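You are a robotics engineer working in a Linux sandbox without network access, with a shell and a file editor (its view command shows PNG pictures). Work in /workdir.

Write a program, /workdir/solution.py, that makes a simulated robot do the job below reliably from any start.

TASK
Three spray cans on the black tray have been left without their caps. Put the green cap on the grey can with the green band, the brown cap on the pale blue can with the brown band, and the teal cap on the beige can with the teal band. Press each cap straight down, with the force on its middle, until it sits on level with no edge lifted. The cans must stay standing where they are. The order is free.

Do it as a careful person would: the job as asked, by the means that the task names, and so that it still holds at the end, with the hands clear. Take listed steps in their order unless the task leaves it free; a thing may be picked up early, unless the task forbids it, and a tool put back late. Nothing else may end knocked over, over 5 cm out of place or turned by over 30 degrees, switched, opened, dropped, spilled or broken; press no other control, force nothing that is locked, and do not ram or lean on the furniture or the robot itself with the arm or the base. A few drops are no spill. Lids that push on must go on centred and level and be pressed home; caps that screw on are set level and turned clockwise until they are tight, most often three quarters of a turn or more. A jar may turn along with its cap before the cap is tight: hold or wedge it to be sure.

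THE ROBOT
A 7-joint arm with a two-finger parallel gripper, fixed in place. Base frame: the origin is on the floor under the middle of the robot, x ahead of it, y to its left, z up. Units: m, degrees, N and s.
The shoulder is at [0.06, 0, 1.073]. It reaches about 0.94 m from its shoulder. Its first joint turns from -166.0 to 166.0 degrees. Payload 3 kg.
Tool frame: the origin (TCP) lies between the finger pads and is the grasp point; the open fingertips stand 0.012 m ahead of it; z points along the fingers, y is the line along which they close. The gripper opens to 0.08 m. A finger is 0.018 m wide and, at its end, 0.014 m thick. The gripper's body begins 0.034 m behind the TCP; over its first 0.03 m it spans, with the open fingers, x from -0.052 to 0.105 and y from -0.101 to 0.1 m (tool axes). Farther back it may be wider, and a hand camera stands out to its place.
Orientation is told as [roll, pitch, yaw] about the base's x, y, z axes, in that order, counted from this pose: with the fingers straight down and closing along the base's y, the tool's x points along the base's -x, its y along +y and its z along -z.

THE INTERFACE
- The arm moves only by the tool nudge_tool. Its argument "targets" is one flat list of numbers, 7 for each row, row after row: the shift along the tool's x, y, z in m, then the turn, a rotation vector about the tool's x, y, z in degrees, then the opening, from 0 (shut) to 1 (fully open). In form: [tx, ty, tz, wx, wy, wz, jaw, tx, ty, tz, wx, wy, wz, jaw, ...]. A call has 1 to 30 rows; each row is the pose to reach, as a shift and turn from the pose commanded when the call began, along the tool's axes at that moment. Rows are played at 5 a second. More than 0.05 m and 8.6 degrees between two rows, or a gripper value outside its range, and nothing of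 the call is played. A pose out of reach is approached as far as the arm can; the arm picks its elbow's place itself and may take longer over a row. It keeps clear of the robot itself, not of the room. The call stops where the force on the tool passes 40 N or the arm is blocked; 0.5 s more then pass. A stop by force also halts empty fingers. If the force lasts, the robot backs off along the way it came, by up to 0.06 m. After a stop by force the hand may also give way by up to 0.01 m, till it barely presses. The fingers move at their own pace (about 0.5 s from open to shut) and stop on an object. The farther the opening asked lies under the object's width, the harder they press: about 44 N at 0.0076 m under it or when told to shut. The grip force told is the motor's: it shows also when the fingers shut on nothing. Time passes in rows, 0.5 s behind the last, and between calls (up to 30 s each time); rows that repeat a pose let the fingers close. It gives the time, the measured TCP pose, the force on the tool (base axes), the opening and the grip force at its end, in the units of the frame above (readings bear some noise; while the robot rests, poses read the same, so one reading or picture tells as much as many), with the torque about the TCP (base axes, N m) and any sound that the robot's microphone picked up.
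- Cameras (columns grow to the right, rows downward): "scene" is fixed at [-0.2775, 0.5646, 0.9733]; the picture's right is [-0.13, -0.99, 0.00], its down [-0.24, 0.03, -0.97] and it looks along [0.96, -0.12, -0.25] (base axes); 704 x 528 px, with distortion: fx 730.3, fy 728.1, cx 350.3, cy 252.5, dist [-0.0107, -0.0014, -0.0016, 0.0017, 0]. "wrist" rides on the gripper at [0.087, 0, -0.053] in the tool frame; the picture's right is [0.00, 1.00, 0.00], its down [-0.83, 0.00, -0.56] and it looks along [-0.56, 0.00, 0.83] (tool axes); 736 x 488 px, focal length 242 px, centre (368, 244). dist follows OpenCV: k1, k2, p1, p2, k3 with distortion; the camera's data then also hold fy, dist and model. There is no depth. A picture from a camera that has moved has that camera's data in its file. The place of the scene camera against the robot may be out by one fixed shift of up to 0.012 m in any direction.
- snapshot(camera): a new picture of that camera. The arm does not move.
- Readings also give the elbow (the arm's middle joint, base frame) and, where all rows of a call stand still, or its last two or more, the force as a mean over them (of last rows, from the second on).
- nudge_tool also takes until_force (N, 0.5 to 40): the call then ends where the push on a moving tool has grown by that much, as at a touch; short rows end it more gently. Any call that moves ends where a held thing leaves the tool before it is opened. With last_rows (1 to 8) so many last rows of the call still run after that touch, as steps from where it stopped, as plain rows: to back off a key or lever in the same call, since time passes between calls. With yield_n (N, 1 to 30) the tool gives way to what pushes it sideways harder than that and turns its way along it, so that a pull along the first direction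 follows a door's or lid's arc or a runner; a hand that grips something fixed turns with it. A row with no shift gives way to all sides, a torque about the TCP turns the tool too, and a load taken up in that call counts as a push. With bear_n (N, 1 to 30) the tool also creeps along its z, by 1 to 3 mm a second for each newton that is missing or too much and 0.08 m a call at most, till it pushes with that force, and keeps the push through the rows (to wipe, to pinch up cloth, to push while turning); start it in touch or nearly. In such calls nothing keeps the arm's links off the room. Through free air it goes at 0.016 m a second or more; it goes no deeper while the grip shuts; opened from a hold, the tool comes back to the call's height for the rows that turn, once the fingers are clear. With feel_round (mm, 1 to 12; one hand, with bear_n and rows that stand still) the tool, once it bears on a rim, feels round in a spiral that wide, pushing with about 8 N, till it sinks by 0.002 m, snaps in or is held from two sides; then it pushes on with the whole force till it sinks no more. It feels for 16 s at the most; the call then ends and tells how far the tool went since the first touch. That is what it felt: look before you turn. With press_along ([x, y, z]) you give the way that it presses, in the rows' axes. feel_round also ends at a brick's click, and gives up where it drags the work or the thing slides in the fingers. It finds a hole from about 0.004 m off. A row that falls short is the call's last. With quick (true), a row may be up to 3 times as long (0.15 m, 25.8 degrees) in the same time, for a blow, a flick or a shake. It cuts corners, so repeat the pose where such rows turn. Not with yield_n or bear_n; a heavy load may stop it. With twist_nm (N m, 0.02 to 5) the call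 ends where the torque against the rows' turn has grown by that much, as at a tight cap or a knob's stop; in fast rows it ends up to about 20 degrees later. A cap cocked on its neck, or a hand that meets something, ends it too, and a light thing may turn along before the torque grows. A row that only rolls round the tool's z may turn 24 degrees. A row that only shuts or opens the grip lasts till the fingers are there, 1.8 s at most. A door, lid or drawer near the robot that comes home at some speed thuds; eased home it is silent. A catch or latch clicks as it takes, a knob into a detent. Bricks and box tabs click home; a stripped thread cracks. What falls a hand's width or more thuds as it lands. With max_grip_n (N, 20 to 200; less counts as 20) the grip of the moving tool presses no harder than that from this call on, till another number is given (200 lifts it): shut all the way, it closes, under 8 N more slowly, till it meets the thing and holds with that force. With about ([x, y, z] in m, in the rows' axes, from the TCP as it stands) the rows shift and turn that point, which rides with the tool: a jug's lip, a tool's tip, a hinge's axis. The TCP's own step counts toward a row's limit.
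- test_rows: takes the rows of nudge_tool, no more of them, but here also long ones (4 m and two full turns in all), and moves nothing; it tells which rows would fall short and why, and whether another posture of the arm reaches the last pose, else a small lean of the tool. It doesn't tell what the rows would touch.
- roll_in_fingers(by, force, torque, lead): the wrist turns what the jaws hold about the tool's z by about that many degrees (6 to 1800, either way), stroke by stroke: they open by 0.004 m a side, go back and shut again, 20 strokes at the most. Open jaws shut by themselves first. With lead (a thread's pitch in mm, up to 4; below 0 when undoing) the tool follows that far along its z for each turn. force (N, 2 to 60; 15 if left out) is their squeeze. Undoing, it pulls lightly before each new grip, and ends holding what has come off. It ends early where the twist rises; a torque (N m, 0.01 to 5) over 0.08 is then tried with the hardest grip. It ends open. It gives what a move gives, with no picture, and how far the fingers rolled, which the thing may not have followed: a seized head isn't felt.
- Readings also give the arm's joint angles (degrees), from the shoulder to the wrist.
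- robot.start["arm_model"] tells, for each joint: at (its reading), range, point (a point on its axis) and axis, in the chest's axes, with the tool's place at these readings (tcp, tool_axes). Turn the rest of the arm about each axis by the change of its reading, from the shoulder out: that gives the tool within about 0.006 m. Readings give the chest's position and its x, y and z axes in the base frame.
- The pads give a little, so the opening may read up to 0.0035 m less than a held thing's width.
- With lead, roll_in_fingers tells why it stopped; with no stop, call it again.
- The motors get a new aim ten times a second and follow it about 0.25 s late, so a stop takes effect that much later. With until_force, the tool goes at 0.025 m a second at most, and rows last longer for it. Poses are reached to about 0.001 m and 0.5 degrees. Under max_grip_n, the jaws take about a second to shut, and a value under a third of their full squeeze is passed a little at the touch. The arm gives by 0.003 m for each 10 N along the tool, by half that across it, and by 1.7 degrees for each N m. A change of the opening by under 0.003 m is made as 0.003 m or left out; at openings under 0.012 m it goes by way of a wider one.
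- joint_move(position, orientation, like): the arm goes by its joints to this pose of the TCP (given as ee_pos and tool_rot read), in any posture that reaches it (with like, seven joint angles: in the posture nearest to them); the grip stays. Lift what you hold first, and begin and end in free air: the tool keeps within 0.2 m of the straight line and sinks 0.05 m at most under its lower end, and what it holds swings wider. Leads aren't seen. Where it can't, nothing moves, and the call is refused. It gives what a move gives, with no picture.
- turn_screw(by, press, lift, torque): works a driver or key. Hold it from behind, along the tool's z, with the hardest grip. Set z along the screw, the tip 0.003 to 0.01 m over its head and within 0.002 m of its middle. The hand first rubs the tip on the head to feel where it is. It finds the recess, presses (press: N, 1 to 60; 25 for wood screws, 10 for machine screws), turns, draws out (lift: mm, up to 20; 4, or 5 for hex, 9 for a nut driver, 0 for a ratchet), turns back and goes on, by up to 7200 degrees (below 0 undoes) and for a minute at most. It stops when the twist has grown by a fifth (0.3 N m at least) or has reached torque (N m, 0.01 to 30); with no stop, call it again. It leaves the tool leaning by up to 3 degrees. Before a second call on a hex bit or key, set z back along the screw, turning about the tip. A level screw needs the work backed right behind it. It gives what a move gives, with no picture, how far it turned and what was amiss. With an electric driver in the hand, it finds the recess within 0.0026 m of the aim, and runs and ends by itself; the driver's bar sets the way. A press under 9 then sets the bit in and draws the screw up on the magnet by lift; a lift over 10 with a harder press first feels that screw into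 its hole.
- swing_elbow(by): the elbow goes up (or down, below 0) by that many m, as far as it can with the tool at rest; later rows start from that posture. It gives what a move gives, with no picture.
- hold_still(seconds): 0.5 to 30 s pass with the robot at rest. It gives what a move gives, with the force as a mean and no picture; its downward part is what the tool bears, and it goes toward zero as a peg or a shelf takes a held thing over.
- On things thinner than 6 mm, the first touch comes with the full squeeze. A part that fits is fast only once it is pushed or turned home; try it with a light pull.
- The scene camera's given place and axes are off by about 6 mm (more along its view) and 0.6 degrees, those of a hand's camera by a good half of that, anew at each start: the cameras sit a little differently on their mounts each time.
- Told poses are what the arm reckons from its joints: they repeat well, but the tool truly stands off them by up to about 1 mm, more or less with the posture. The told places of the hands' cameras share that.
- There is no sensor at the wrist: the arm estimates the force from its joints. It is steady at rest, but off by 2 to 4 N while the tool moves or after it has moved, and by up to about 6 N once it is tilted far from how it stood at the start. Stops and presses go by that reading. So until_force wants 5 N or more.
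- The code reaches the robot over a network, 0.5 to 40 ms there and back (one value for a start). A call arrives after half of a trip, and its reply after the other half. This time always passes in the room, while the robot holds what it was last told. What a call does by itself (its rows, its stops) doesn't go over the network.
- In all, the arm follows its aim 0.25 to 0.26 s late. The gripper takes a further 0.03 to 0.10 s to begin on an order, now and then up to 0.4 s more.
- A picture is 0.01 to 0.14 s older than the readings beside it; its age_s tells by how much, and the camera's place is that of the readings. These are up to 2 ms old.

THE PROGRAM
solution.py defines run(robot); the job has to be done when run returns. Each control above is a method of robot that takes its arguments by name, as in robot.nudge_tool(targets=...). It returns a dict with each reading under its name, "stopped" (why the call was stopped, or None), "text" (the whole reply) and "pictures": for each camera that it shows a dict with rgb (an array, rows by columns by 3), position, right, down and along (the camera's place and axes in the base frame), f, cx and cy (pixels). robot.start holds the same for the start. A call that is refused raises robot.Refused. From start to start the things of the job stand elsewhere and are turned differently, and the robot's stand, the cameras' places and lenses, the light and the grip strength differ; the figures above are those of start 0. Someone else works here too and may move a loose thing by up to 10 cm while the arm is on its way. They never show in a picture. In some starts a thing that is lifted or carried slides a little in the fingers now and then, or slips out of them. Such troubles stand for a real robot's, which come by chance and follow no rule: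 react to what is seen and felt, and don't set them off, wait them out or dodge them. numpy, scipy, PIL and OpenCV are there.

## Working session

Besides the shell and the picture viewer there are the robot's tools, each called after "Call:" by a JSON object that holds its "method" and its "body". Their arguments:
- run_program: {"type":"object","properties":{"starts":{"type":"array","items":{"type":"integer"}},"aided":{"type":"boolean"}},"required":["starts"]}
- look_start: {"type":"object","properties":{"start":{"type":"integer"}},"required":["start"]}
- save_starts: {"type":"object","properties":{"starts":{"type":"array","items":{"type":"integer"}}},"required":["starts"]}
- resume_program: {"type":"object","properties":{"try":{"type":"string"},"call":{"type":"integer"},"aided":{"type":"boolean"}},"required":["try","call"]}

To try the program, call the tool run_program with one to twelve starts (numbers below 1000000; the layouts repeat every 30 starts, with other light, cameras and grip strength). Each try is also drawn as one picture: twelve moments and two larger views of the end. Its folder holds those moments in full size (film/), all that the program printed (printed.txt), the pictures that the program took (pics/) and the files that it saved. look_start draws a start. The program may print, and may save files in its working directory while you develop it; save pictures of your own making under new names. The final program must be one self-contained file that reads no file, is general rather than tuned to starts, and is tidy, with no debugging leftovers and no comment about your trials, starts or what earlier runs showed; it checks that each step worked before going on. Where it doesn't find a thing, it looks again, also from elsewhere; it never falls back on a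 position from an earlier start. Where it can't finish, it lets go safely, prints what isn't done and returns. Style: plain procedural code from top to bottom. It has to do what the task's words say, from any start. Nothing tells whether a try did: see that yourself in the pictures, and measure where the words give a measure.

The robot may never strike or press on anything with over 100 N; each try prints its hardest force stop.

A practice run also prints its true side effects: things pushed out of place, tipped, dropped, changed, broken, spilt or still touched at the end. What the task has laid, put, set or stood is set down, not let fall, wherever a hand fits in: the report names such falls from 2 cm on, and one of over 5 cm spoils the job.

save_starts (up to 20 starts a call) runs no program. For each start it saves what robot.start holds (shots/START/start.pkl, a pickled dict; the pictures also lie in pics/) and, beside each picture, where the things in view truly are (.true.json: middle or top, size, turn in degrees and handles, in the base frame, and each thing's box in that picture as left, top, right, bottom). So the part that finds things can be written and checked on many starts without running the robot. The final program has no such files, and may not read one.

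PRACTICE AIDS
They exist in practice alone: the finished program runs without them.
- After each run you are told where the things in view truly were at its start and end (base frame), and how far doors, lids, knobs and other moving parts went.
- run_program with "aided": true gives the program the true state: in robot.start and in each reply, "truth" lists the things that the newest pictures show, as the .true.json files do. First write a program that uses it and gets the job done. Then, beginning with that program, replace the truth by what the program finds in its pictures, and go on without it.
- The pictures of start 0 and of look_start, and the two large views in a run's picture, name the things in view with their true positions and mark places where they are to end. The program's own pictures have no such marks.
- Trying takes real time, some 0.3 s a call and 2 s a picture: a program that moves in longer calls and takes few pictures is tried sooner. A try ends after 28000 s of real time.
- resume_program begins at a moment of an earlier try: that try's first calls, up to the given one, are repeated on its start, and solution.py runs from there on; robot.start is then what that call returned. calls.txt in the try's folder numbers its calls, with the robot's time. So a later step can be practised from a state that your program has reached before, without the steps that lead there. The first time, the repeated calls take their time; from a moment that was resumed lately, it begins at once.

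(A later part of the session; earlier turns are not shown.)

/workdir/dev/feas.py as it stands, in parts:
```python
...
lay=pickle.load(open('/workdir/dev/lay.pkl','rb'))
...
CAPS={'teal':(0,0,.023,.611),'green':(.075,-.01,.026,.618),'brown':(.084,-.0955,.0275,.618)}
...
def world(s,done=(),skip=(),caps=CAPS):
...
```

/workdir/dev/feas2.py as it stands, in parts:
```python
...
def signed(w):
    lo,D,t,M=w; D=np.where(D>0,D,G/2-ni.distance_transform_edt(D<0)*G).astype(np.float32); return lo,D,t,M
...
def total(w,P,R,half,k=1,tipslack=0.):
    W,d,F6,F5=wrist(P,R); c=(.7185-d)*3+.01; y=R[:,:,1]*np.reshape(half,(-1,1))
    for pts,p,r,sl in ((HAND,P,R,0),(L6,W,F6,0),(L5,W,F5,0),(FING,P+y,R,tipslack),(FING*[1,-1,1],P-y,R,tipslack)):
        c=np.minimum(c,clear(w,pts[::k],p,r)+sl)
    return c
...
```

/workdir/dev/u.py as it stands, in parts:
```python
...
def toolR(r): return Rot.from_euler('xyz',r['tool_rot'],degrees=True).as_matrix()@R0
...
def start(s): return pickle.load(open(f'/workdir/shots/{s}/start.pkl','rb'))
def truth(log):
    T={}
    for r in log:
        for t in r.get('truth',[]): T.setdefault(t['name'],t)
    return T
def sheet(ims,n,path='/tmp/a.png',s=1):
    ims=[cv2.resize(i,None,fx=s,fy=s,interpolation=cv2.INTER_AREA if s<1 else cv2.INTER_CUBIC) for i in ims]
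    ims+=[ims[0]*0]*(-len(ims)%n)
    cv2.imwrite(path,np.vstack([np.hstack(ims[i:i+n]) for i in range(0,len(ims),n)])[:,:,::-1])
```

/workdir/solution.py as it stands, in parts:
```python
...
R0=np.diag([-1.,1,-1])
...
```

```bash
cd /workdir; ls; ls dev runs; cat dev/u.py; cat dev/head.py; cat dev/model.py
```

```text
dev
pics
runs
sheet.py
shots
solution.py
start0
dev:
feas.py
feas2.py
head.py
lay.pkl
lay.py
model.py
u.py

runs:
003_start14
004_start29
005_start9
006_start9
007_start9
008_start0
008_start13
008_start14
008_start18
008_start19
008_start2
008_start23
008_start26
008_start5
008_start8
import numpy as np, cv2, pickle, json
from scipy.spatial.transform import Rotation as Rot
R0=np.diag([-1.,1,-1])
def toolR(r): return Rot.from_euler('xyz',r['tool_rot'],degrees=True).as_matrix()@R0
def proj(p,X):
    X=np.asarray(X,float); d=X-np.asarray(p['position'])
    x=d@np.asarray(p['right']); y=d@np.asarray(p['down']); z=d@np.asarray(p['along'])
    x=x/z;y=y/z
    if 'dist' in p:
        k1,k2,p1,p2,k3=p['dist']; r2=x*x+y*y; s=1+k1*r2+k2*r2*r2+k3*r2**3
        x,y=x*s+2*p1*x*y+p2*(r2+2*x*x), y*s+p1*(r2+2*y*y)+2*p2*x*y
    return np.stack([p['f']*x+p['cx'],p.get('fy',p['f'])*y+p['cy']],-1)
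def start(s): return pickle.load(open(f'/workdir/shots/{s}/start.pkl','rb'))
def truth(log):
    T={}
    for r in log:
        for t in r.get('truth',[]): T.setdefault(t['name'],t)
    return T
def sheet(ims,n,path='/tmp/a.png',s=1):
    ims=[cv2.resize(i,None,fx=s,fy=s,interpolation=cv2.INTER_AREA if s<1 else cv2.INTER_CUBIC) for i in ims]
    ims+=[ims[0]*0]*(-len(ims)%n)
    cv2.imwrite(path,np.vstack([np.hstack(ims[i:i+n]) for i in range(0,len(ims),n)])[:,:,::-1])
import numpy as np, pickle, time
from scipy.spatial.transform import Rotation as Rot
R0=np.diag([-1.,1,-1])
def ori(e): return Rot.from_euler('ZYX',e,degrees=True).as_matrix()@R0
class A: pass
def init(robot):
    A.robot=robot; A.r=robot.start; A.e=np.array(robot.start['tool_rot'][::-1],float); A.jaw=1; A.log=[]
def pose(): return np.array(A.r['ee_pos']), ori(A.r['tool_rot'][::-1])
def show(tag):
    r=A.r; print(tag,r['ee_pos'],r['tool_rot'],'F',r['force'],'T',r['torque'],'w',r['gripper_width'],r['grasp_force'],r['stopped'],[l for l in r['text'].split('\n') if 'sound' in l or 'heard' in l or 'felt' in l])
def go(p=None,e=None,jaw=None,step=.04,tag=None,hold=1,**kw):
    p0,Ra=pose(); p=p0 if p is None else np.array(p,float); e=A.e if e is None else np.array(e,float)
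    if jaw is not None: A.jaw=jaw
    n=int(max(np.linalg.norm(p-p0)/step,np.linalg.norm(e-A.e)/7))+1
    way=[(p0+(p-p0)*k/n,ori(A.e+(e-A.e)*k/n)) for k in range(1,n+1)]
    way+=way[-1:]*hold
    for i in range(0,len(way),20):
        p0,Ra=pose(); rows=[]
        for q,R in way[i:i+20]: rows+=[*(Ra.T@(q-p0)),*Rot.from_matrix(Ra.T@R).as_rotvec(degrees=True),A.jaw]
        A.r=A.robot.nudge_tool(targets=[float(x) for x in rows],**kw)
        if A.r['stopped']: break
    A.e=e
    if tag or A.r['stopped']: show(tag)
def snap(cam='wrist',*names):
    s=A.robot.snapshot(camera=cam); A.log.append((A.r,s)); pickle.dump(A.log,open('log.pkl','wb'))
    for t in s.get('truth',[]):
        if t['name'] in names: print('    ',t['name'],t['centre'],t.get('tilt'),t.get('foot_top_z'),t.get('yaw'))
    return s
import numpy as np
from scipy.spatial import ConvexHull
def skin(corners, step=0.008):
    corners=np.asarray(corners,float); out=[]
    for a,b,c in corners[ConvexHull(corners).simplices]:
        n=int(max(np.linalg.norm(a-b),np.linalg.norm(b-c),np.linalg.norm(a-c))/step*1.5)+1
        i,j=np.mgrid[:n+1,:n+1].reshape(2,-1); k=i+j<=n
        out.append(a+np.outer(i[k]/n,b-a)+np.outer(j[k]/n,c-a))
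    out=np.vstack([corners]+out)
    return out[np.unique(np.round(out/step).astype(int),axis=0,return_index=True)[1]]
def slab(x0,x1,y0,y1,z): return [(x,y,z) for x in(x0,x1) for y in(y0,y1)]
A=np.linspace(0,2*np.pi,20,endpoint=False); C,S,O=np.cos(A),np.sin(A),np.ones(20)
def disc(r,z,x=0): return np.c_[x+r*C,r*S,z*O].tolist()
def wheel(r,y): return np.c_[r*C,y*O,r*S].tolist()
HULLS=[slab(-.018,.018,-.094,.094,-.034)+slab(-.016,.016,-.101,.1,-.044)+slab(-.0316,.0316,-.03,.03,-.09)+slab(-.024,.024,-.104,.1,-.09)+slab(-.022,.022,-.095,.095,-.102),
 slab(-.052,-.03,-.02,.02,-.04)+slab(-.052,-.03,-.02,.02,-.08),
 [(x,y,z) for x,z in((.070,-.058),(.092,-.043),(.106,-.063),(.084,-.078)) for y in(-.014,.014)],
 slab(.02,.02,-.005,.005,-.086)+slab(.02,.02,-.005,.005,-.097)+slab(.08,.08,-.005,.005,-.06)+slab(.08,.08,-.005,.005,-.071),
 disc(.044,-.1)+disc(.044,-.155)+slab(-.03,.03,-.092,-.05,-.102)+slab(-.03,.03,-.092,-.05,-.125),
 slab(-.012,.012,.04,.101,-.1)+slab(-.012,.012,.04,.098,-.127)]
FINGER=[slab(-.009,.009,0,.014,.012)+slab(-.009,.009,0,.015,-.006), slab(-.009,.009,.005,.015,-.006)+slab(-.0105,.0105,.008,.0264,-.027)+slab(-.0105,.0105,.008,.0264,-.034)]
# wrist frame: x towards the tool's axis, y along joint 6, z along the tool
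LINK6=[wheel(.05,.044)+wheel(.05,-.04)+wheel(.04,-.056)+disc(.044,.051,.088)+disc(.044,-.06,.088)]
LINK5=[wheel(.052,.045)+wheel(.053,.10)+wheel(.04,.128), wheel(.05,.06)+wheel(.04,.12)+[(-.14,y,z) for y in(.06,.11) for z in(-.03,.03)]]
```

```bash
cd /workdir; cat dev/feas2.py; cat solution.py | tail -60
```

```text
import sys; sys.path.insert(0,'/workdir/dev')
import feas
from feas import *
def wrist(P,R):
    z=R[:,:,2]; P7=P-.207*z; f=un(P7-SH)
    for _ in range(4):
        a6=un(np.cross(f,z)); n=np.cross(z,a6); W=P7-.088*n
        d=np.linalg.norm(W-SH,axis=1); e=(W-SH)/d[:,None]
        up=un(np.array([0,0,1.])-e*e[:,2:]); b=np.arccos(np.clip((.3928**2+d*d-.3266**2)/(2*.3928*d),-1,1))[:,None]+.2116
        f=e*np.cos(b)-up*np.sin(b)
    return W,d,np.stack([n,a6,z],-1),np.stack([f,a6,np.cross(f,a6)],-1)
def signed(w):
    lo,D,t,M=w; D=np.where(D>0,D,G/2-ni.distance_transform_edt(D<0)*G).astype(np.float32); return lo,D,t,M
TIP=FING[:,2]>0.0
def total(w,P,R,half,k=1,tipslack=0.):
    W,d,F6,F5=wrist(P,R); c=(.7185-d)*3+.01; y=R[:,:,1]*np.reshape(half,(-1,1))
    for pts,p,r,sl in ((HAND,P,R,0),(L6,W,F6,0),(L5,W,F5,0),(FING,P+y,R,tipslack),(FING*[1,-1,1],P-y,R,tipslack)):
        c=np.minimum(c,clear(w,pts[::k],p,r)+sl)
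    return c
rng=np.random.default_rng(0)
def best(fn,lo,hi,n=3000):
    lo,hi=np.array(lo,float),np.array(hi,float); X=rng.uniform(lo,hi,(n,len(lo))); s=fn(X,4)
    X=X[np.argsort(-s)[:24]]; s=fn(X,1)
    for sg in (.06,.04,.03,.02,.01,.005):
        Y=np.clip(X[:,None]+rng.normal(size=(len(X),16,len(lo)))*sg*(hi-lo),lo,hi); t=fn(Y.reshape(-1,len(lo)),1).reshape(len(X),-1)
        j=t.argmax(1); i=np.arange(len(X)); b=t[i,j]>s; X[b]=Y[i,j][b]; s[b]=t[i,j][b]
        k=np.argsort(-s)[:max(6,len(X)*3//4)]; X,s=X[k],s[k]
    return s[0],X[0]
def rot(s,E): return Rot.from_euler('ZYX',E+[lay[s][0],0,0],degrees=True).as_matrix()@R0
def grasp(s,w,cap,roll=0,off=0):
    u,v,r,z=cap; p=w[2]+w[3]@[u,v,z-.002]
    def fn(X,k):
        R=rot(s,X[:,:3]); x=un(R[:,:,0]*[1,1,0]); lead=.012*(R[:,:,2]*x).sum(1)
        return np.minimum(total(w,p+x*(X[:,3]-lead*.5)[:,None],R,r+.005,k,.003),.015)-2e-5*abs(X[:,1])-1e-4*abs(X[:,2])-.1*abs(X[:,3])
    c,x=best(fn,[-100,-50,-roll,-off],[260,50,roll,off]); return round(c*1000),np.round(x*[1,1,1,1000]).astype(int).tolist()
def touch(s,w,cap,d=(-1,0)):
    u,v,r,z=cap; p=w[2]+w[3]@[u-.006*d[0],v-.006*d[1],z]
    def fn(X,k):
        R=rot(s,X[:,:3]); half=abs(X[:,3]); sg=np.sign(X[:,3])
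        low=np.c_[-.007*np.tanh(R[:,2,0]*20),sg*(half+.007)-.006*np.tanh(R[:,2,1]*20),.012+0*sg]
        c=total(w,p-np.einsum('nij,nj->ni',R,low),R,half,k,.003)
        other=(R[:,2,1]*sg>0)&(half<.028)
        return np.minimum(np.where(other,-.02,c),.015)-2e-5*np.hypot(X[:,1],X[:,2])
    c,x=best(fn,[-100,-45,-45,-.04],[260,45,45,.04],6000); return round(c*1000),np.round(x*[1,1,1,1000]).astype(int).tolist()
if __name__=='__main__':
  for s in map(int,sys.argv[1:]):
    for n in ('green','brown'):
      o=[]
      for done,skip in (((),()),((),('teal',)),(('teal',),())):
        w=signed(world(s,done,(n,)+skip))
        o.append('G %s P %s T %s'%(grasp(s,w,CAPS[n])[0],grasp(s,w,CAPS[n],10,.011),touch(s,w,CAPS[n])))
      print(s,n,' | '.join(o).replace(',',''),flush=True)
import numpy as np, pickle, time
from scipy.spatial.transform import Rotation as Rot
R0=np.diag([-1.,1,-1])
def ori(e): return Rot.from_euler('ZYX',e,degrees=True).as_matrix()@R0
class A: pass
def init(robot):
    A.robot=robot; A.r=robot.start; A.e=np.array(robot.start['tool_rot'][::-1],float); A.jaw=1; A.log=[]
def pose(): return np.array(A.r['ee_pos']), ori(A.r['tool_rot'][::-1])
def show(tag):
    r=A.r; print(tag,r['ee_pos'],r['tool_rot'],'F',r['force'],'T',r['torque'],'w',r['gripper_width'],r['grasp_force'],r['stopped'],[l for l in r['text'].split('\n') if 'sound' in l or 'heard' in l or 'felt' in l])
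def go(p=None,e=None,jaw=None,step=.04,tag=None,hold=1,**kw):
    p0,Ra=pose(); p=p0 if p is None else np.array(p,float); e=A.e if e is None else np.array(e,float)
    if jaw is not None: A.jaw=jaw
    n=int(max(np.linalg.norm(p-p0)/step,np.linalg.norm(e-A.e)/7))+1
    way=[(p0+(p-p0)*k/n,ori(A.e+(e-A.e)*k/n)) for k in range(1,n+1)]
    way+=way[-1:]*hold
    for i in range(0,len(way),20):
        p0,Ra=pose(); rows=[]
        for q,R in way[i:i+20]: rows+=[*(Ra.T@(q-p0)),*Rot.from_matrix(Ra.T@R).as_rotvec(degrees=True),A.jaw]
        A.r=A.robot.nudge_tool(targets=[float(x) for x in rows],**kw)
        if A.r['stopped']: break
    A.e=e
    if tag or A.r['stopped']: show(tag)
def snap(cam='wrist',*names):
    s=A.robot.snapshot(camera=cam); A.log.append((A.r,s)); pickle.dump(A.log,open('log.pkl','wb'))
    for t in s.get('truth',[]):
        if t['name'] in names: print('    ',t['name'],t['centre'],t.get('tilt'),t.get('foot_top_z'),t.get('yaw'))
    return s
def run(robot):
    init(robot)
    T={t['name']:t for t in robot.start['truth']}
    c=np.mean([T[n]['centre'] for n in('foot spray can','sheen spray can','dry shampoo can')],0)
    a=45 if c[1]>.35 else 0
    u=np.array([np.cos(np.radians(a)),np.sin(np.radians(a)),0]); v=np.array([-u[1],u[0],0])
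    c=c+.075*u-.03*v; c[2]=.566
    a=np.degrees(np.arctan2(c[1],c[0]-.06))
    u=np.array([np.cos(np.radians(a)),np.sin(np.radians(a)),0]); v=np.array([-u[1],u[0],0])
    go(pose()[0]*[1,1,0]+[0,0,1.0])
    for az in (55,30,5):
        go([.06+.5*np.cos(np.radians(az)),.5*np.sin(np.radians(az)),1.0],[az,10,0]); snap()
    for du,dv,yaw,pitch in [(-.16,0,0,5),(-.07,-.09,0,0),(.03,-.12,90,20),(.11,-.1,170,20),(.12,0,180,20),(.08,.1,210,20),(-.05,.14,240,25),(-.04,0,180,30),(-.1,-.07,150,30)]:
        e=[a+yaw,pitch,0]; p=c+du*u+dv*v-ori(e)@[.087,0,-.053]; p[2]=.566+.275
        go(p,e); snap()
        if np.linalg.norm(pose()[0]-p)>.003: print('short',du,dv)
```

```bash
cd /workdir; cat dev/feas.py; python -c "
import sys; sys.path.insert(0,'dev')
from u import *
L=pickle.load(open('runs/008_start5/log.pkl','rb'))
sheet([s['pictures']['wrist']['rgb'] for r,s in L],3,s=.8)
print(L[3][1].keys()); print({k:v for k,v in L[3][1]['pictures']['wrist'].items() if k!='rgb'})
for k,t in truth([s for r,s in L]).items(): print(k,{a:b for a,b in t.items() if a not in('name','box','boxes')})
print(pickle.load(open('dev/lay.pkl','rb'))[5])
"
```

```text
import sys; sys.path.insert(0,'/workdir/dev')
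from u import *; from model import *
from scipy import ndimage as ni
lay=pickle.load(open('/workdir/dev/lay.pkl','rb'))
SH=np.array([.06,0,1.073]); G=.0025
CAPS={'teal':(0,0,.023,.611),'green':(.075,-.01,.026,.618),'brown':(.084,-.0955,.0275,.618)}
CANS={'green':(0,.026,.716),'brown':(1,.0275,.706),'teal':(2,.023,.703)}
def world(s,done=(),skip=(),caps=CAPS):
    a,t,cans=lay[s]; M=Rot.from_euler('z',a,degrees=True).as_matrix()
    lo=np.array([t[0]-.32,t[1]-.32,.55]); X,Y=np.mgrid[:256,:256]*G+lo[:2,None,None]
    U=(X-t[0])*M[0,0]+(Y-t[1])*M[1,0]; V=(X-t[0])*M[0,1]+(Y-t[1])*M[1,1]
    H=np.zeros_like(X); o=(U>-.165)&(U<.238)&(V>-.138)&(V<.257); i=(U>-.153)&(U<.226)&(V>-.126)&(V<.245)
    H[o]=.622; H[i]=.566; H[U>.255]=2
    def cyl(u,v,r,z): m=np.hypot(U-u,V-v)<=r; H[m]=np.maximum(H[m],z)
    cyl(.143,.013,.0245,.69);cyl(.143,.013,.015,.745);cyl(.128,.03,.008,.745);cyl(.12,.04,.006,.745)
    cyl(.187,-.031,.027,.735);cyl(.187,-.031,.013,.777);cyl(.201,-.083,.0235,.73);cyl(.201,-.083,.012,.772)
    cyl(.144,.062,.021,.73);cyl(.144,.082,.021,.73);cyl(.144,.072,.018,.752);cyl(.136,.126,.02,.741);cyl(.092,.154,.028,.761);cyl(.077,.215,.02,.735)
    cyl(-.005,.216,.055,.758)
    m=(abs(V+.253)<.05)&(abs(U-.2)<.052); H[m]=.601+np.sqrt(.052**2-(U[m]-.2)**2)
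    m=(abs(U+.132)<.018)&(abs(V-.21)<.03); H[m]=.601
    for n,(k,r,z) in CANS.items():
        u,v=(cans[k]-t[:2])@M[:2,:2]
        if n in done: cyl(u,v,r,z+CAPS[n][3]-.566)
        else: cyl(u,v,r,z); cyl(u,v,r-.006,z+.01); cyl(u,v,r*.55,z+.017); cyl(u,v,.0065,z+.031)
    for n,(u,v,r,z) in caps.items():
        if n not in done and n not in skip: cyl(u,v,r,z)
    D=ni.distance_transform_edt((lo[2]+np.arange(110)*G)>H[...,None]).astype(np.float32)*G-G/2
    return lo,D,t,M
HAND=np.vstack([skin(h,.009) for h in HULLS]); FING=np.vstack([skin(h,.006) for h in FINGER])
L6=np.vstack([skin(h,.014) for h in LINK6]); L6=L6[L6[:,2]>0]; L5=np.vstack([skin(h,.014) for h in LINK5])
un=lambda v:v/np.linalg.norm(v,axis=-1,keepdims=True)
def wrist(P,R):
    z=R[:,:,2]; P7=P-.207*z; f=un(P7-SH)
    for _ in range(6):
        a6=un(np.cross(f,z)); n=np.cross(z,a6); W=P7-.088*n
        d=np.linalg.norm(W-SH,axis=1); e=(W-SH)/d[:,None]
        up=un(np.array([0,0,1.])-e*e[:,2:]); b=np.arccos(np.clip((.3928**2+d*d-.3266**2)/(2*.3928*d),-1,1))[:,None]
        f=e*np.cos(b)-up*np.sin(b)
    return W,d,np.stack([n,a6,z],-1),np.stack([f,a6,np.cross(f,a6)],-1)
def clear(w,pts,P,R):
    lo,D=w[:2]; out=np.empty(len(P),np.float32)
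    for i in range(0,len(P),2000):
        q=(pts.astype(np.float32)@(R[i:i+2000].transpose(0,2,1)/G).astype(np.float32)+((P[i:i+2000]-lo)/G+.5).astype(np.float32)[:,None]).astype(np.int32)
        out[i:i+2000]=D.ravel()[np.ravel_multi_index((q[...,0],q[...,1],q[...,2]),D.shape,mode='clip')].min(1)
    return out
def total(w,P,R,half,reach=.716,floor=0.0):
    W,d,F6,F5=wrist(P,R); c=np.where(d<reach,1.,-1.); f=FING+[0,half,0]
    for pts,p,r in ((HAND[::7],P,R),(np.vstack([f,f*[1,-1,1]]),P,R),(HAND,P,R),(L6,W,F6),(L5,W,F5)):
        k=np.flatnonzero(c>floor); c[k]=np.minimum(c[k],clear(w,pts,p[k],r[k]))
    return c,d
def grasp(s,n,done,rolls=(0,),depth=.004,caps=CAPS,w=None):
    w=w or world(s,done,[n],caps); u,v,r,z=caps[n]; p=w[2]+w[3]@[u,v,z-depth]
    E=np.array([(y,pt,ro) for y in range(-90,270,4) for pt in range(-48,49,4) for ro in rolls],float)
    R=Rot.from_euler('ZYX',E+[lay[s][0],0,0],degrees=True).as_matrix()@R0
    c,d=total(w,np.tile(p,(len(E),1)),R,r+.005)
    k=np.argmax(np.minimum(c,.015)-.00002*abs(E[:,1])-.0001*abs(E[:,2]))
    return round(float(c[k])*1000),E[k].astype(int).tolist()
if __name__=='__main__':
    for s in range(30):
        print(s,*[(n,grasp(s,n,()),grasp(s,n,(),(-15,-10,-5,0,5,10,15))) for n in CAPS],flush=True)
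dict_keys(['stopped', 'text', 'taken', 'truth', 'pictures'])
{'position': array([0.3566, 0.4739, 0.9017]), 'right': array([-0.8462,  0.5328, -0.0024]), 'down': array([0.4642, 0.7395, 0.4875]), 'along': array([ 0.2615,  0.4113, -0.8731]), 'f': 241.7, 'cx': 368.0, 'cy': 244.0, 'age_s': 0.044}
foot spray can {'centre': [0.311, 0.644, 0.649], 'size': [0.052, 0.052, 0.167], 'yaw': -111.0, 'tilt': 0, 'foot_top_z': [0.566, 0.733]}
sheen spray can {'centre': [0.447, 0.519, 0.644], 'size': [0.055, 0.055, 0.157], 'yaw': -160.0, 'tilt': 0, 'foot_top_z': [0.566, 0.723]}
dry shampoo can {'centre': [0.336, 0.569, 0.643], 'size': [0.046, 0.046, 0.154], 'yaw': 45.0, 'tilt': 0, 'foot_top_z': [0.566, 0.72]}
sheen spray can button {'centre': [0.447, 0.519, 0.73], 'handles': [[0.447, 0.519, 0.737]], 'moves': 'slides', 'axis': [0.0, 0.0, -1.0], 'now': -0.0, 'shut_open': [0.0, 0.003]}
dry shampoo can button {'centre': [0.336, 0.569, 0.727], 'handles': [[0.336, 0.569, 0.734]], 'moves': 'slides', 'axis': [0.0, 0.0, -1.0], 'now': -0.0, 'shut_open': [0.0, 0.003]}
foot spray can button {'centre': [0.311, 0.644, 0.74], 'handles': [[0.311, 0.644, 0.747]], 'moves': 'slides', 'axis': [0.0, 0.0, -1.0], 'now': -0.0, 'shut_open': [0.0, 0.003]}
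foam cleanser bottle pump {'centre': [0.517, 0.721, 0.731], 'handles': [[0.52, 0.721, 0.741]], 'moves': 'slides', 'axis': [0.0, 0.0, -1.0], 'now': -0.0, 'shut_open': [0.0, 0.014]}
sun lotion bottle flip lid {'centre': [0.479, 0.764, 0.747], 'handles': [[0.477, 0.747, 0.749]], 'moves': 'turns', 'axis': [-1.0, 0.09, 0.0], 'pivot': [0.48, 0.781, 0.744], 'now': -0.0, 'shut_open': [0.0, 150.0]}
dry shampoo can cap {'centre': [0.428, 0.612, 0.588], 'size': [0.046, 0.046, 0.045], 'yaw': 45.0, 'tilt': 0, 'foot_top_z': [0.566, 0.611]}
body oil spray spray button {'centre': [0.581, 0.722, 0.764], 'handles': [[0.581, 0.722, 0.776]], 'moves': 'slides', 'axis': [0.0, 0.0, -1.0], 'now': -0.0, 'shut_open': [0.0, 0.005]}
toothbrush {'centre': [0.282, 0.727, 0.664], 'size': [0.011, 0.016, 0.186], 'yaw': 12.0, 'tilt': 9, 'foot_top_z': [0.571, 0.758]}
setting spray can cap {'centre': [0.434, 0.797, 0.719], 'size': [0.04, 0.04, 0.045], 'yaw': 5.0, 'tilt': 0, 'foot_top_z': [0.696, 0.741]}
foot spray can cap {'centre': [0.488, 0.658, 0.592], 'size': [0.052, 0.052, 0.052], 'yaw': 45.0, 'tilt': 0, 'foot_top_z': [0.566, 0.618]}
leave-in spray spray button {'centre': [0.629, 0.694, 0.759], 'handles': [[0.629, 0.694, 0.771]], 'moves': 'slides', 'axis': [0.0, 0.0, -1.0], 'now': -0.0, 'shut_open': [0.0, 0.005]}
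sheen spray can cap {'centre': [0.554, 0.604, 0.592], 'size': [0.055, 0.055, 0.052], 'yaw': 45.0, 'tilt': 0, 'foot_top_z': [0.566, 0.618]}
body oil spray {'centre': [0.581, 0.722, 0.658], 'size': [0.054, 0.054, 0.185], 'yaw': 35.0, 'tilt': 0, 'foot_top_z': [0.566, 0.751]}
leave-in spray {'centre': [0.629, 0.694, 0.656], 'size': [0.047, 0.047, 0.18], 'yaw': -115.0, 'tilt': 0, 'foot_top_z': [0.566, 0.746]}
foam cleanser bottle {'centre': [0.52, 0.721, 0.634], 'size': [0.049, 0.049, 0.137], 'yaw': -85.0, 'tilt': 0, 'foot_top_z': [0.566, 0.703]}
sun lotion bottle {'centre': [0.479, 0.764, 0.654], 'size': [0.062, 0.041, 0.177], 'yaw': -5.0, 'tilt': 0, 'foot_top_z': [0.566, 0.743]}
face mist bottle spray button {'centre': [0.331, 0.818, 0.724], 'handles': [[0.331, 0.818, 0.736]], 'moves': 'slides', 'axis': [0.0, 0.0, -1.0], 'now': -0.0, 'shut_open': [0.0, 0.005]}
coffee scrub tube {'centre': [0.383, 0.786, 0.663], 'size': [0.057, 0.041, 0.195], 'yaw': 80.0, 'tilt': 0, 'foot_top_z': [0.566, 0.761]}
(45, array([0.42764466, 0.61135534, 0.        ]), array([[0.311, 0.644],
       [0.447, 0.519],
       [0.336, 0.569]]))
```

View /tmp/a.png

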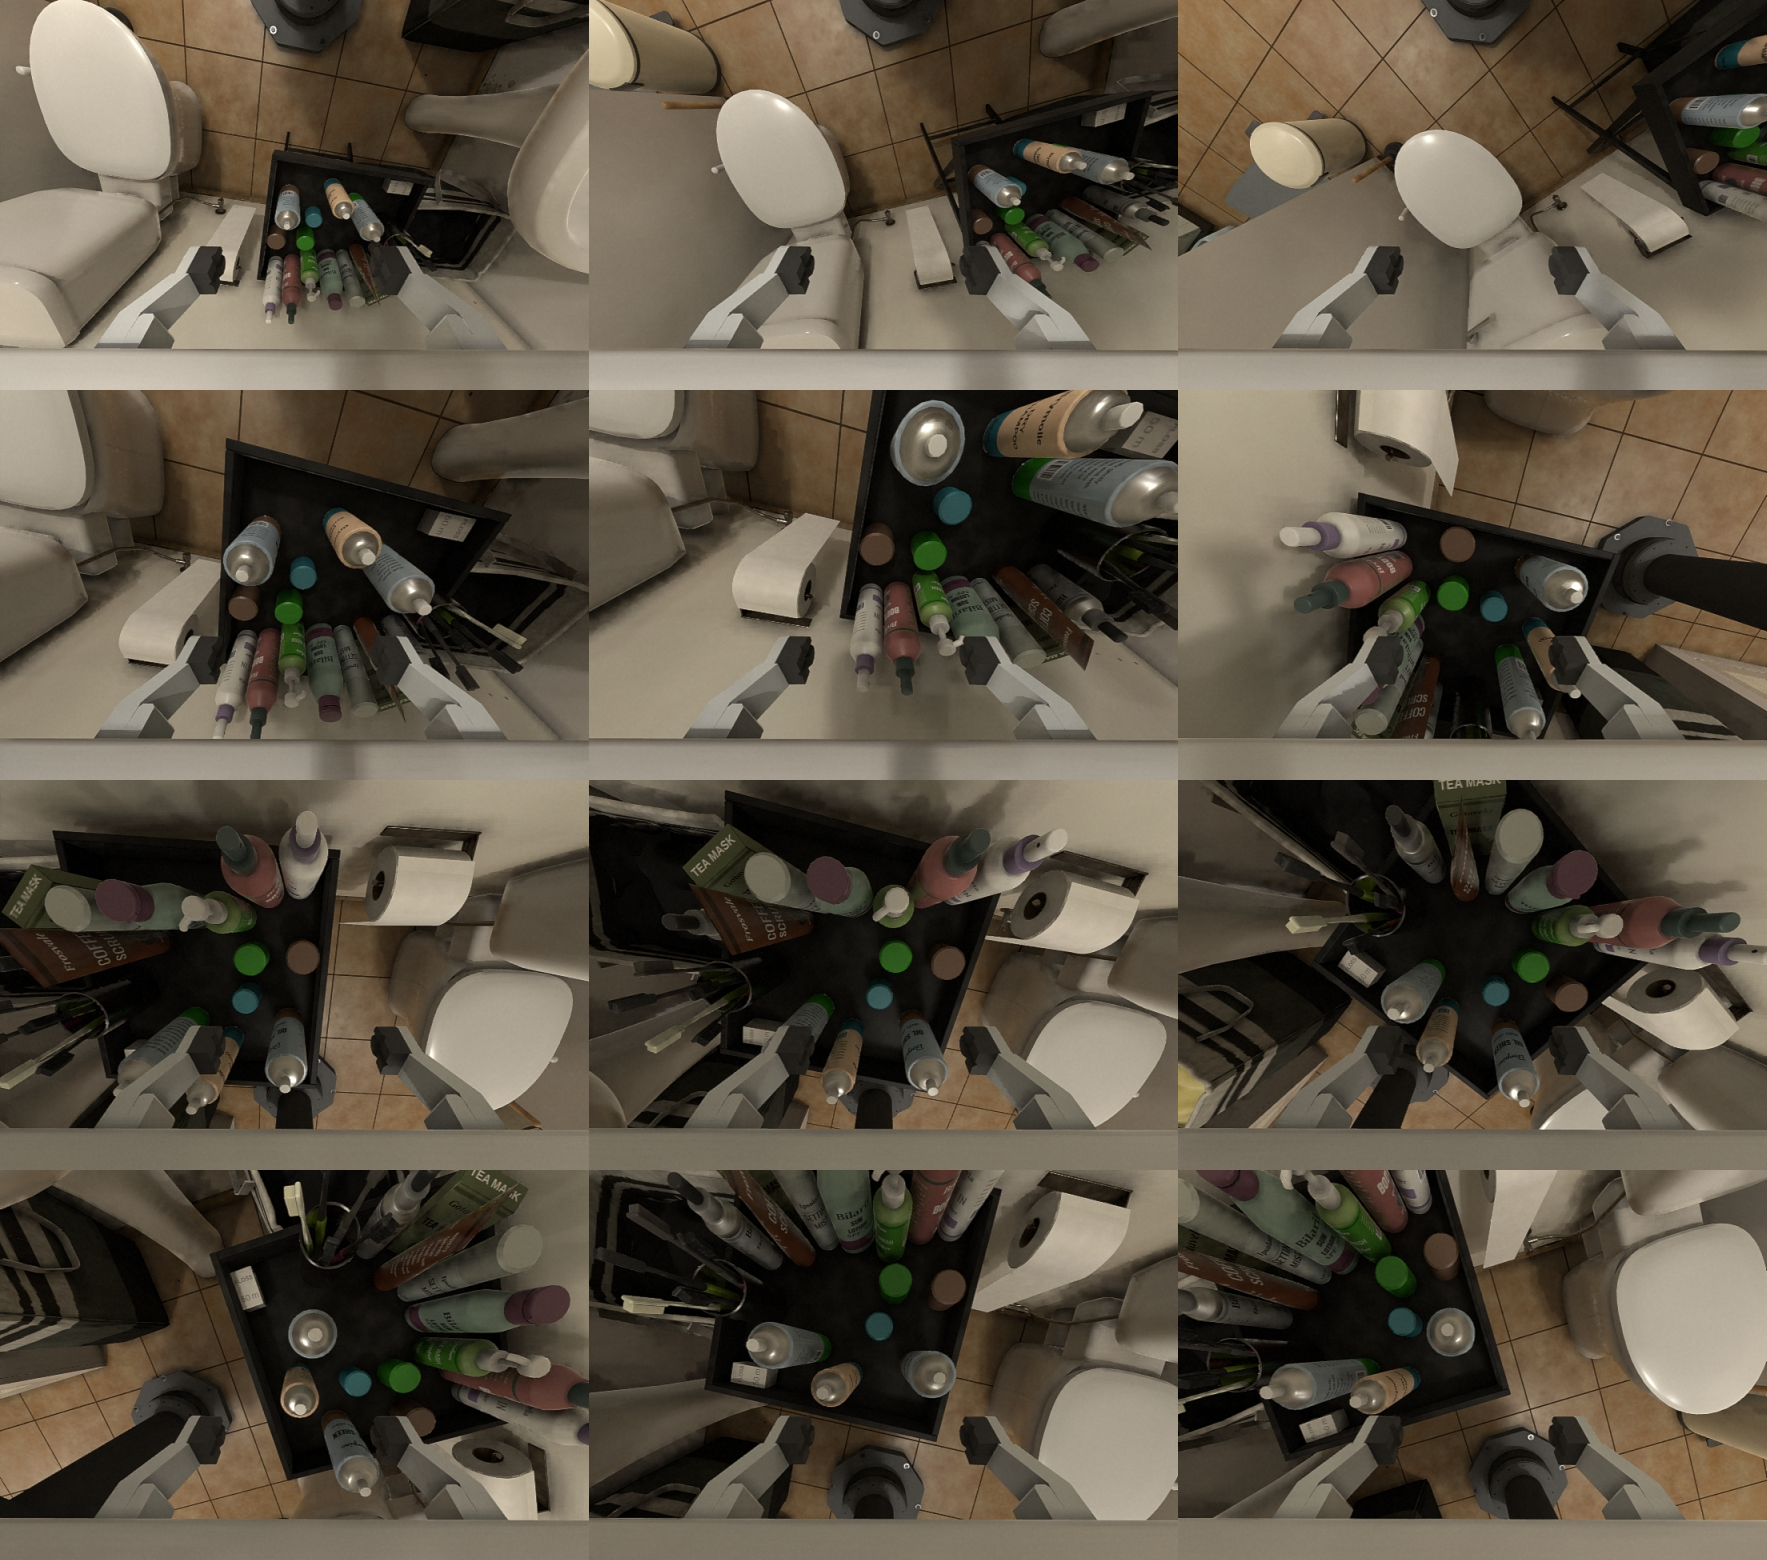

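```bash
cd /workdir; python -c "
import sys; sys.path.insert(0,'dev')
from u import *
np.set_printoptions(precision=4,suppress=True,linewidth=150)
s=start(5); 
for j in s['arm_model']['joints']: print(j['range'],end=' ')
print()
L=pickle.load(open('runs/008_start5/log.pkl','rb'))
for r,s in L: print(r['joint angles'],r['tool_rot'])
for k in (0,2,5,8,13,14,23,26):
    L=pickle.load(open(f'runs/008_start{k}/log.pkl','rb'))
    o=[]
    for r,s in L:
        p=s['pictures']['wrist']; R=toolR(r); o.append(np.r_[R.T@(p['position']-r['ee_pos']),R.T@p['along'],R.T@p['right']])
    print(k,np.mean(o,0),np.std(o,0)[:3],p['f'],p['cx'],p['cy'],r['chest position'])
"; ls runs/008_start5; cat runs/008_start5/calls.txt | head -8 | cut -c1-200
```

```text
calls.txt
film
film.png
log.pkl
pics
printed.txt
solution.py
1 1.0 s nudge_tool
2 4.1 s nudge_tool
3 4.1 s snapshot
4 6.1 s nudge_tool
5 6.1 s snapshot
6 8.0 s nudge_tool
7 8.1 s snapshot
8 12.4 s nudge_toolTraceback (most recent call last):
  File "<string>", line 6, in <module>
    for j in s['arm_model']['joints']: print(j['range'],end=' ')
             ~~~~~~~~~~~~~~^^^^^^^^^^
KeyError: 'joints'
```

```bash
cd /workdir; python -c "
import sys; sys.path.insert(0,'dev')
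from u import *
np.set_printoptions(precision=4,suppress=True,linewidth=150)
s=start(5); print(s['arm_model'])
L=pickle.load(open('runs/008_start5/log.pkl','rb'))
for r,s in L: print(r['joint angles'],r['tool_rot'])
for k in (0,2,5,8,13,14,23,26):
    L=pickle.load(open(f'runs/008_start{k}/log.pkl','rb'))
    o=[]
    for r,s in L:
        p=s['pictures']['wrist']; R=toolR(r); o.append(np.r_[R.T@(p['position']-r['ee_pos']),R.T@p['along'],R.T@p['right']])
    print(k,np.mean(o,0),np.std(o,0)[:3],p['f'],p['cx'],p['cy'],r['chest position'])
"
```

```text
{'at': [128.0, 9.54, -22.51, 124.4, 4.93, 46.79, 102.41], 'range': [[-164.0, 164.0], [-99.0, 99.0], [-164.0, 164.0], [6.0, 174.0], [-164.0, 164.0], [-33.0, 179.0], [-209.0, 119.0]], 'point': [[0.06, 0.0, 0.0], [0.06, 0.0, 0.0], [0.0277, 0.0413, 0.3116], [0.0064, 0.12, 0.299], [-0.0726, 0.4471, 0.0965], [-0.0726, 0.4471, 0.0965], [-0.0915, 0.5332, -0.0104]], 'axis': [[0.0, 0.0, 1.0], [-0.788, -0.6157, 0.0], [-0.1021, 0.1307, 0.9862], [-0.9604, -0.2712, -0.0635], [-0.1562, 0.713, -0.6836], [-0.9767, -0.2146, -0.0007], [0.0004, 0.0016, -1.0]], 'slides': [False, False, False, False, False, False, False], 'tcp': [-0.0914, 0.5334, -0.1104], 'tool_axes': [[-1.0, 0.0003, -0.0004], [0.0003, 1.0, 0.0016], [0.0004, 0.0016, -1.0]]}
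[101.6, 3.2, -47.1, 125.0, 2.5, 63.0, -1.8] [-0.1, 10.2, 54.8]
[94.2, 4.4, -65.0, 125.5, 4.5, 62.4, -3.4] [0.2, 9.6, 30.0]
[79.4, 8.1, -75.8, 125.0, 8.4, 63.4, -6.7] [0.0, 10.1, 5.4]
[87.0, 41.1, -32.7, 100.9, 27.1, 51.5, -16.2] [-0.2, 5.0, 57.8]
[73.0, 55.5, -31.0, 75.3, 30.2, 57.7, -21.6] [0.0, 0.3, 58.4]
[76.0, 56.0, -26.6, 73.8, 2.7, 53.9, -89.1] [-0.2, 19.6, 147.7]
[48.7, 48.1, 3.2, 87.7, -7.7, 24.4, -171.6] [0.2, 20.1, -131.4]
[53.4, 48.9, 5.4, 86.4, -8.4, 25.2, -174.7] [0.1, 19.9, -122.0]
[41.2, 47.7, 24.1, 93.5, -16.1, 24.8, -199.0] [-0.2, 20.2, -92.2]
[5.4, 58.6, 59.2, 112.1, -52.1, 30.2, -208.7] [0.1, 24.7, -61.6]
[27.8, 35.0, 22.7, 117.1, -85.2, 5.4, -110.7] [-0.3, 30.1, -122.2]
[30.9, 25.8, 18.8, 126.3, -90.9, 17.1, -75.8] [0.3, 30.0, -151.7]
0 [ 0.0866  0.     -0.0534 -0.5621  0.0003  0.8271  0.0002  1.     -0.0003] [0.0005 0.0004 0.0003] 241.7 368.0 244.0 [0.0001, 0.0001, 1.073]
2 [ 0.0866  0.     -0.0533 -0.5623 -0.0002  0.8269  0.0007  1.      0.0007] [0.0005 0.0006 0.0002] 241.7 368.0 244.0 [0.0001, -0.0001, 1.0729]
5 [ 0.0865  0.0001 -0.0534 -0.5625 -0.0001  0.8268  0.0001  1.      0.0002] [0.0004 0.0006 0.0002] 241.7 368.0 244.0 [0.0001, 0.0, 1.0729]
8 [ 0.0866 -0.     -0.0535 -0.5625  0.0006  0.8268  0.0019  1.      0.0006] [0.0005 0.0003 0.0002] 241.7 368.0 244.0 [-0.0001, -0.0, 1.0729]
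13 [ 0.0866  0.     -0.0534 -0.5621  0.0001  0.827   0.0006  1.      0.0003] [0.0004 0.0004 0.0001] 241.7 368.0 244.0 [-0.0, -0.0001, 1.0731]
14 [ 0.0866 -0.     -0.0535 -0.5625 -0.      0.8269 -0.0002  1.     -0.    ] [0.0005 0.0003 0.0002] 241.7 368.0 244.0 [-0.0001, -0.0, 1.0732]
23 [ 0.0866  0.0002 -0.0535 -0.5623 -0.0003  0.8269 -0.0014  1.     -0.0006] [0.0004 0.0005 0.0002] 241.7 368.0 244.0 [0.0001, 0.0, 1.073]
26 [ 0.0865 -0.     -0.0535 -0.5624 -0.0003  0.8269 -0.0007  1.     -0.0001] [0.0003 0.0004 0.0002] 241.7 368.0 244.0 [0.0, 0.0001, 1.0732]
```

```bash
cd /workdir
cat > dev/xhead.py <<'E'
import numpy as np, pickle, time
from types import SimpleNamespace
from scipy.spatial.transform import Rotation
DOWN=np.diag([-1.,1,-1])
arm=SimpleNamespace()
def rotation(a): return Rotation.from_euler('ZYX',a,degrees=True).as_matrix()@DOWN
def pose():
    pos=np.array(arm.reading['ee_pos']); a=np.array(arm.reading['tool_rot'][::-1],float)
    az=np.degrees(np.arctan2(pos[1],pos[0]-.06)); a[0]=(a[0]-az+135)%360+az-135
    return pos,a
def play(rows,**kw):
    arm.reading=arm.robot.nudge_tool(targets=[float(x) for r in rows for x in (*r,arm.jaw)],**kw); return arm.reading['stopped']
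def move(pos,ang=None,step=.04,**kw):
    while True:
        p,a=pose(); R=rotation(a); dp=np.array(pos)-p; da=0*a if ang is None else np.array(ang)-a
        n=int(max(np.linalg.norm(dp)/step,abs(da).sum()/8))+1
        rows=[[*(R.T@dp*k/n),*Rotation.from_matrix(R.T@rotation(a+da*k/n)).as_rotvec(degrees=True)] for k in range(1,min(n,30)+1)]
        s=play(rows,**kw)
        if s or n<=30: return s
def shift(d,step=.02,**kw):
    d=rotation(pose()[1]).T@np.array(d,float); n=min(int(np.linalg.norm(d)/step)+1,30)
    return play([[*(d*k/n),0,0,0] for k in range(1,n+1)],**kw)
def jaws(w,**kw):
    arm.jaw=w/.08; return play([[0]*6]*3,**kw)
def show(tag):
    r=arm.reading; print(tag,r['ee_pos'],'F',r['force'],'T',r['torque'],'w',r['gripper_width'],(r['stopped'] or '')[:30],[l for l in r['text'].split('\n') if 'heard' in l or 'felt' in l])
LOG=[]
def snap(*names):
    s=arm.robot.snapshot(camera='wrist'); LOG.append((arm.reading,s)); pickle.dump(LOG,open('log.pkl','wb'))
    for t in s.get('truth',[]):
        arm.T[t['name']]=t
        if t['name'] in names: print('    ',t['name'],t['centre'],t.get('tilt'),t.get('foot_top_z'))
def init(robot):
    arm.robot=robot; arm.reading=robot.start; arm.jaw=1; arm.T={t['name']:t for t in robot.start.get('truth',[])}
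E
cat > dev/x1.py <<'E'
def run(robot):
    init(robot); T=arm.T
    move(pose()[0]*[1,1,0]+[0,0,.95])
    can='dry shampoo can'; cap=can+' cap'
    c=np.array(T[can]['centre']); move([c[0],c[1],.9],[YAW,0,0]); snap()
    c=np.array(T[can]['centre']); k=np.array(T[cap]['centre'])
    jaws(.058); move([k[0],k[1],.8],[YAW,0,0]); move([k[0],k[1],.64],[YAW,0,0]); move([k[0],k[1],.606],[YAW,0,0],step=.01)
    jaws(0,max_grip_n=20); show('grip'); shift([0,0,.2],.03)
    ex=rotation([YAW,0,0])[:,0]; ey=rotation([YAW,0,0])[:,1]
    for d,tilt in [(0*ex,0),(.002*ex,0),(.004*ex,0),(.002*ey,0),(.004*ey,0),(.006*ey,0),(0*ex,6),(.003*ey,0)]:
        R=rotation([YAW,tilt,0]); m=c+d-R[:,2]*.04
        move([m[0],m[1],.80],[YAW,tilt,0]); move([m[0],m[1],.762],[YAW,tilt,0])
        shift([0,0,-.025],.002,until_force=5); show(f'touch {np.round(d,4)} {tilt}'); snap(cap,can)
        jaws(.06); snap(cap)
        k=np.array(T[cap]['centre'])
        if np.linalg.norm(d)==.003 or abs(np.linalg.norm(d)-.003)<1e-5: break
        move([c[0],c[1],.748],[YAW,0,0]); jaws(0); shift([0,0,.05])
    shift([0,0,.04]); jaws(0,max_grip_n=200); move([c[0],c[1],.775],[YAW,0,0])
    shift([0,0,-.02],.002,until_force=6); show('top')
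    for i in range(8):
        shift([0,0,-.002]); show('press')
        if abs(arm.reading['force'][2])>30: break
    shift([0,0,.06]); jaws(.08); snap(cap,can)
E
python -c "
import sys; sys.path.insert(0,'dev')
from feas2 import *
for s in (5,8,2):
  w=signed(world(s,(),('teal',))); u,v,r,z=CAPS['teal']; p=w[2]+w[3]@[u,v,z-.005]
  E=np.array([(y,0,0) for y in range(-60,240,15)],float); R=Rot.from_euler('ZYX',E,degrees=True).as_matrix()@R0
  print(s,[(int(e[0]),int(c*1000)) for e,c in zip(E,total(w,np.tile(p,(len(E),1)),R,r+.006)) if c>.005])
"
```

```text
5 [(150, 6)]
8 [(-15, 11), (0, 11), (165, 16), (180, 7)]
2 [(45, 16), (210, 8), (225, 10)]
```

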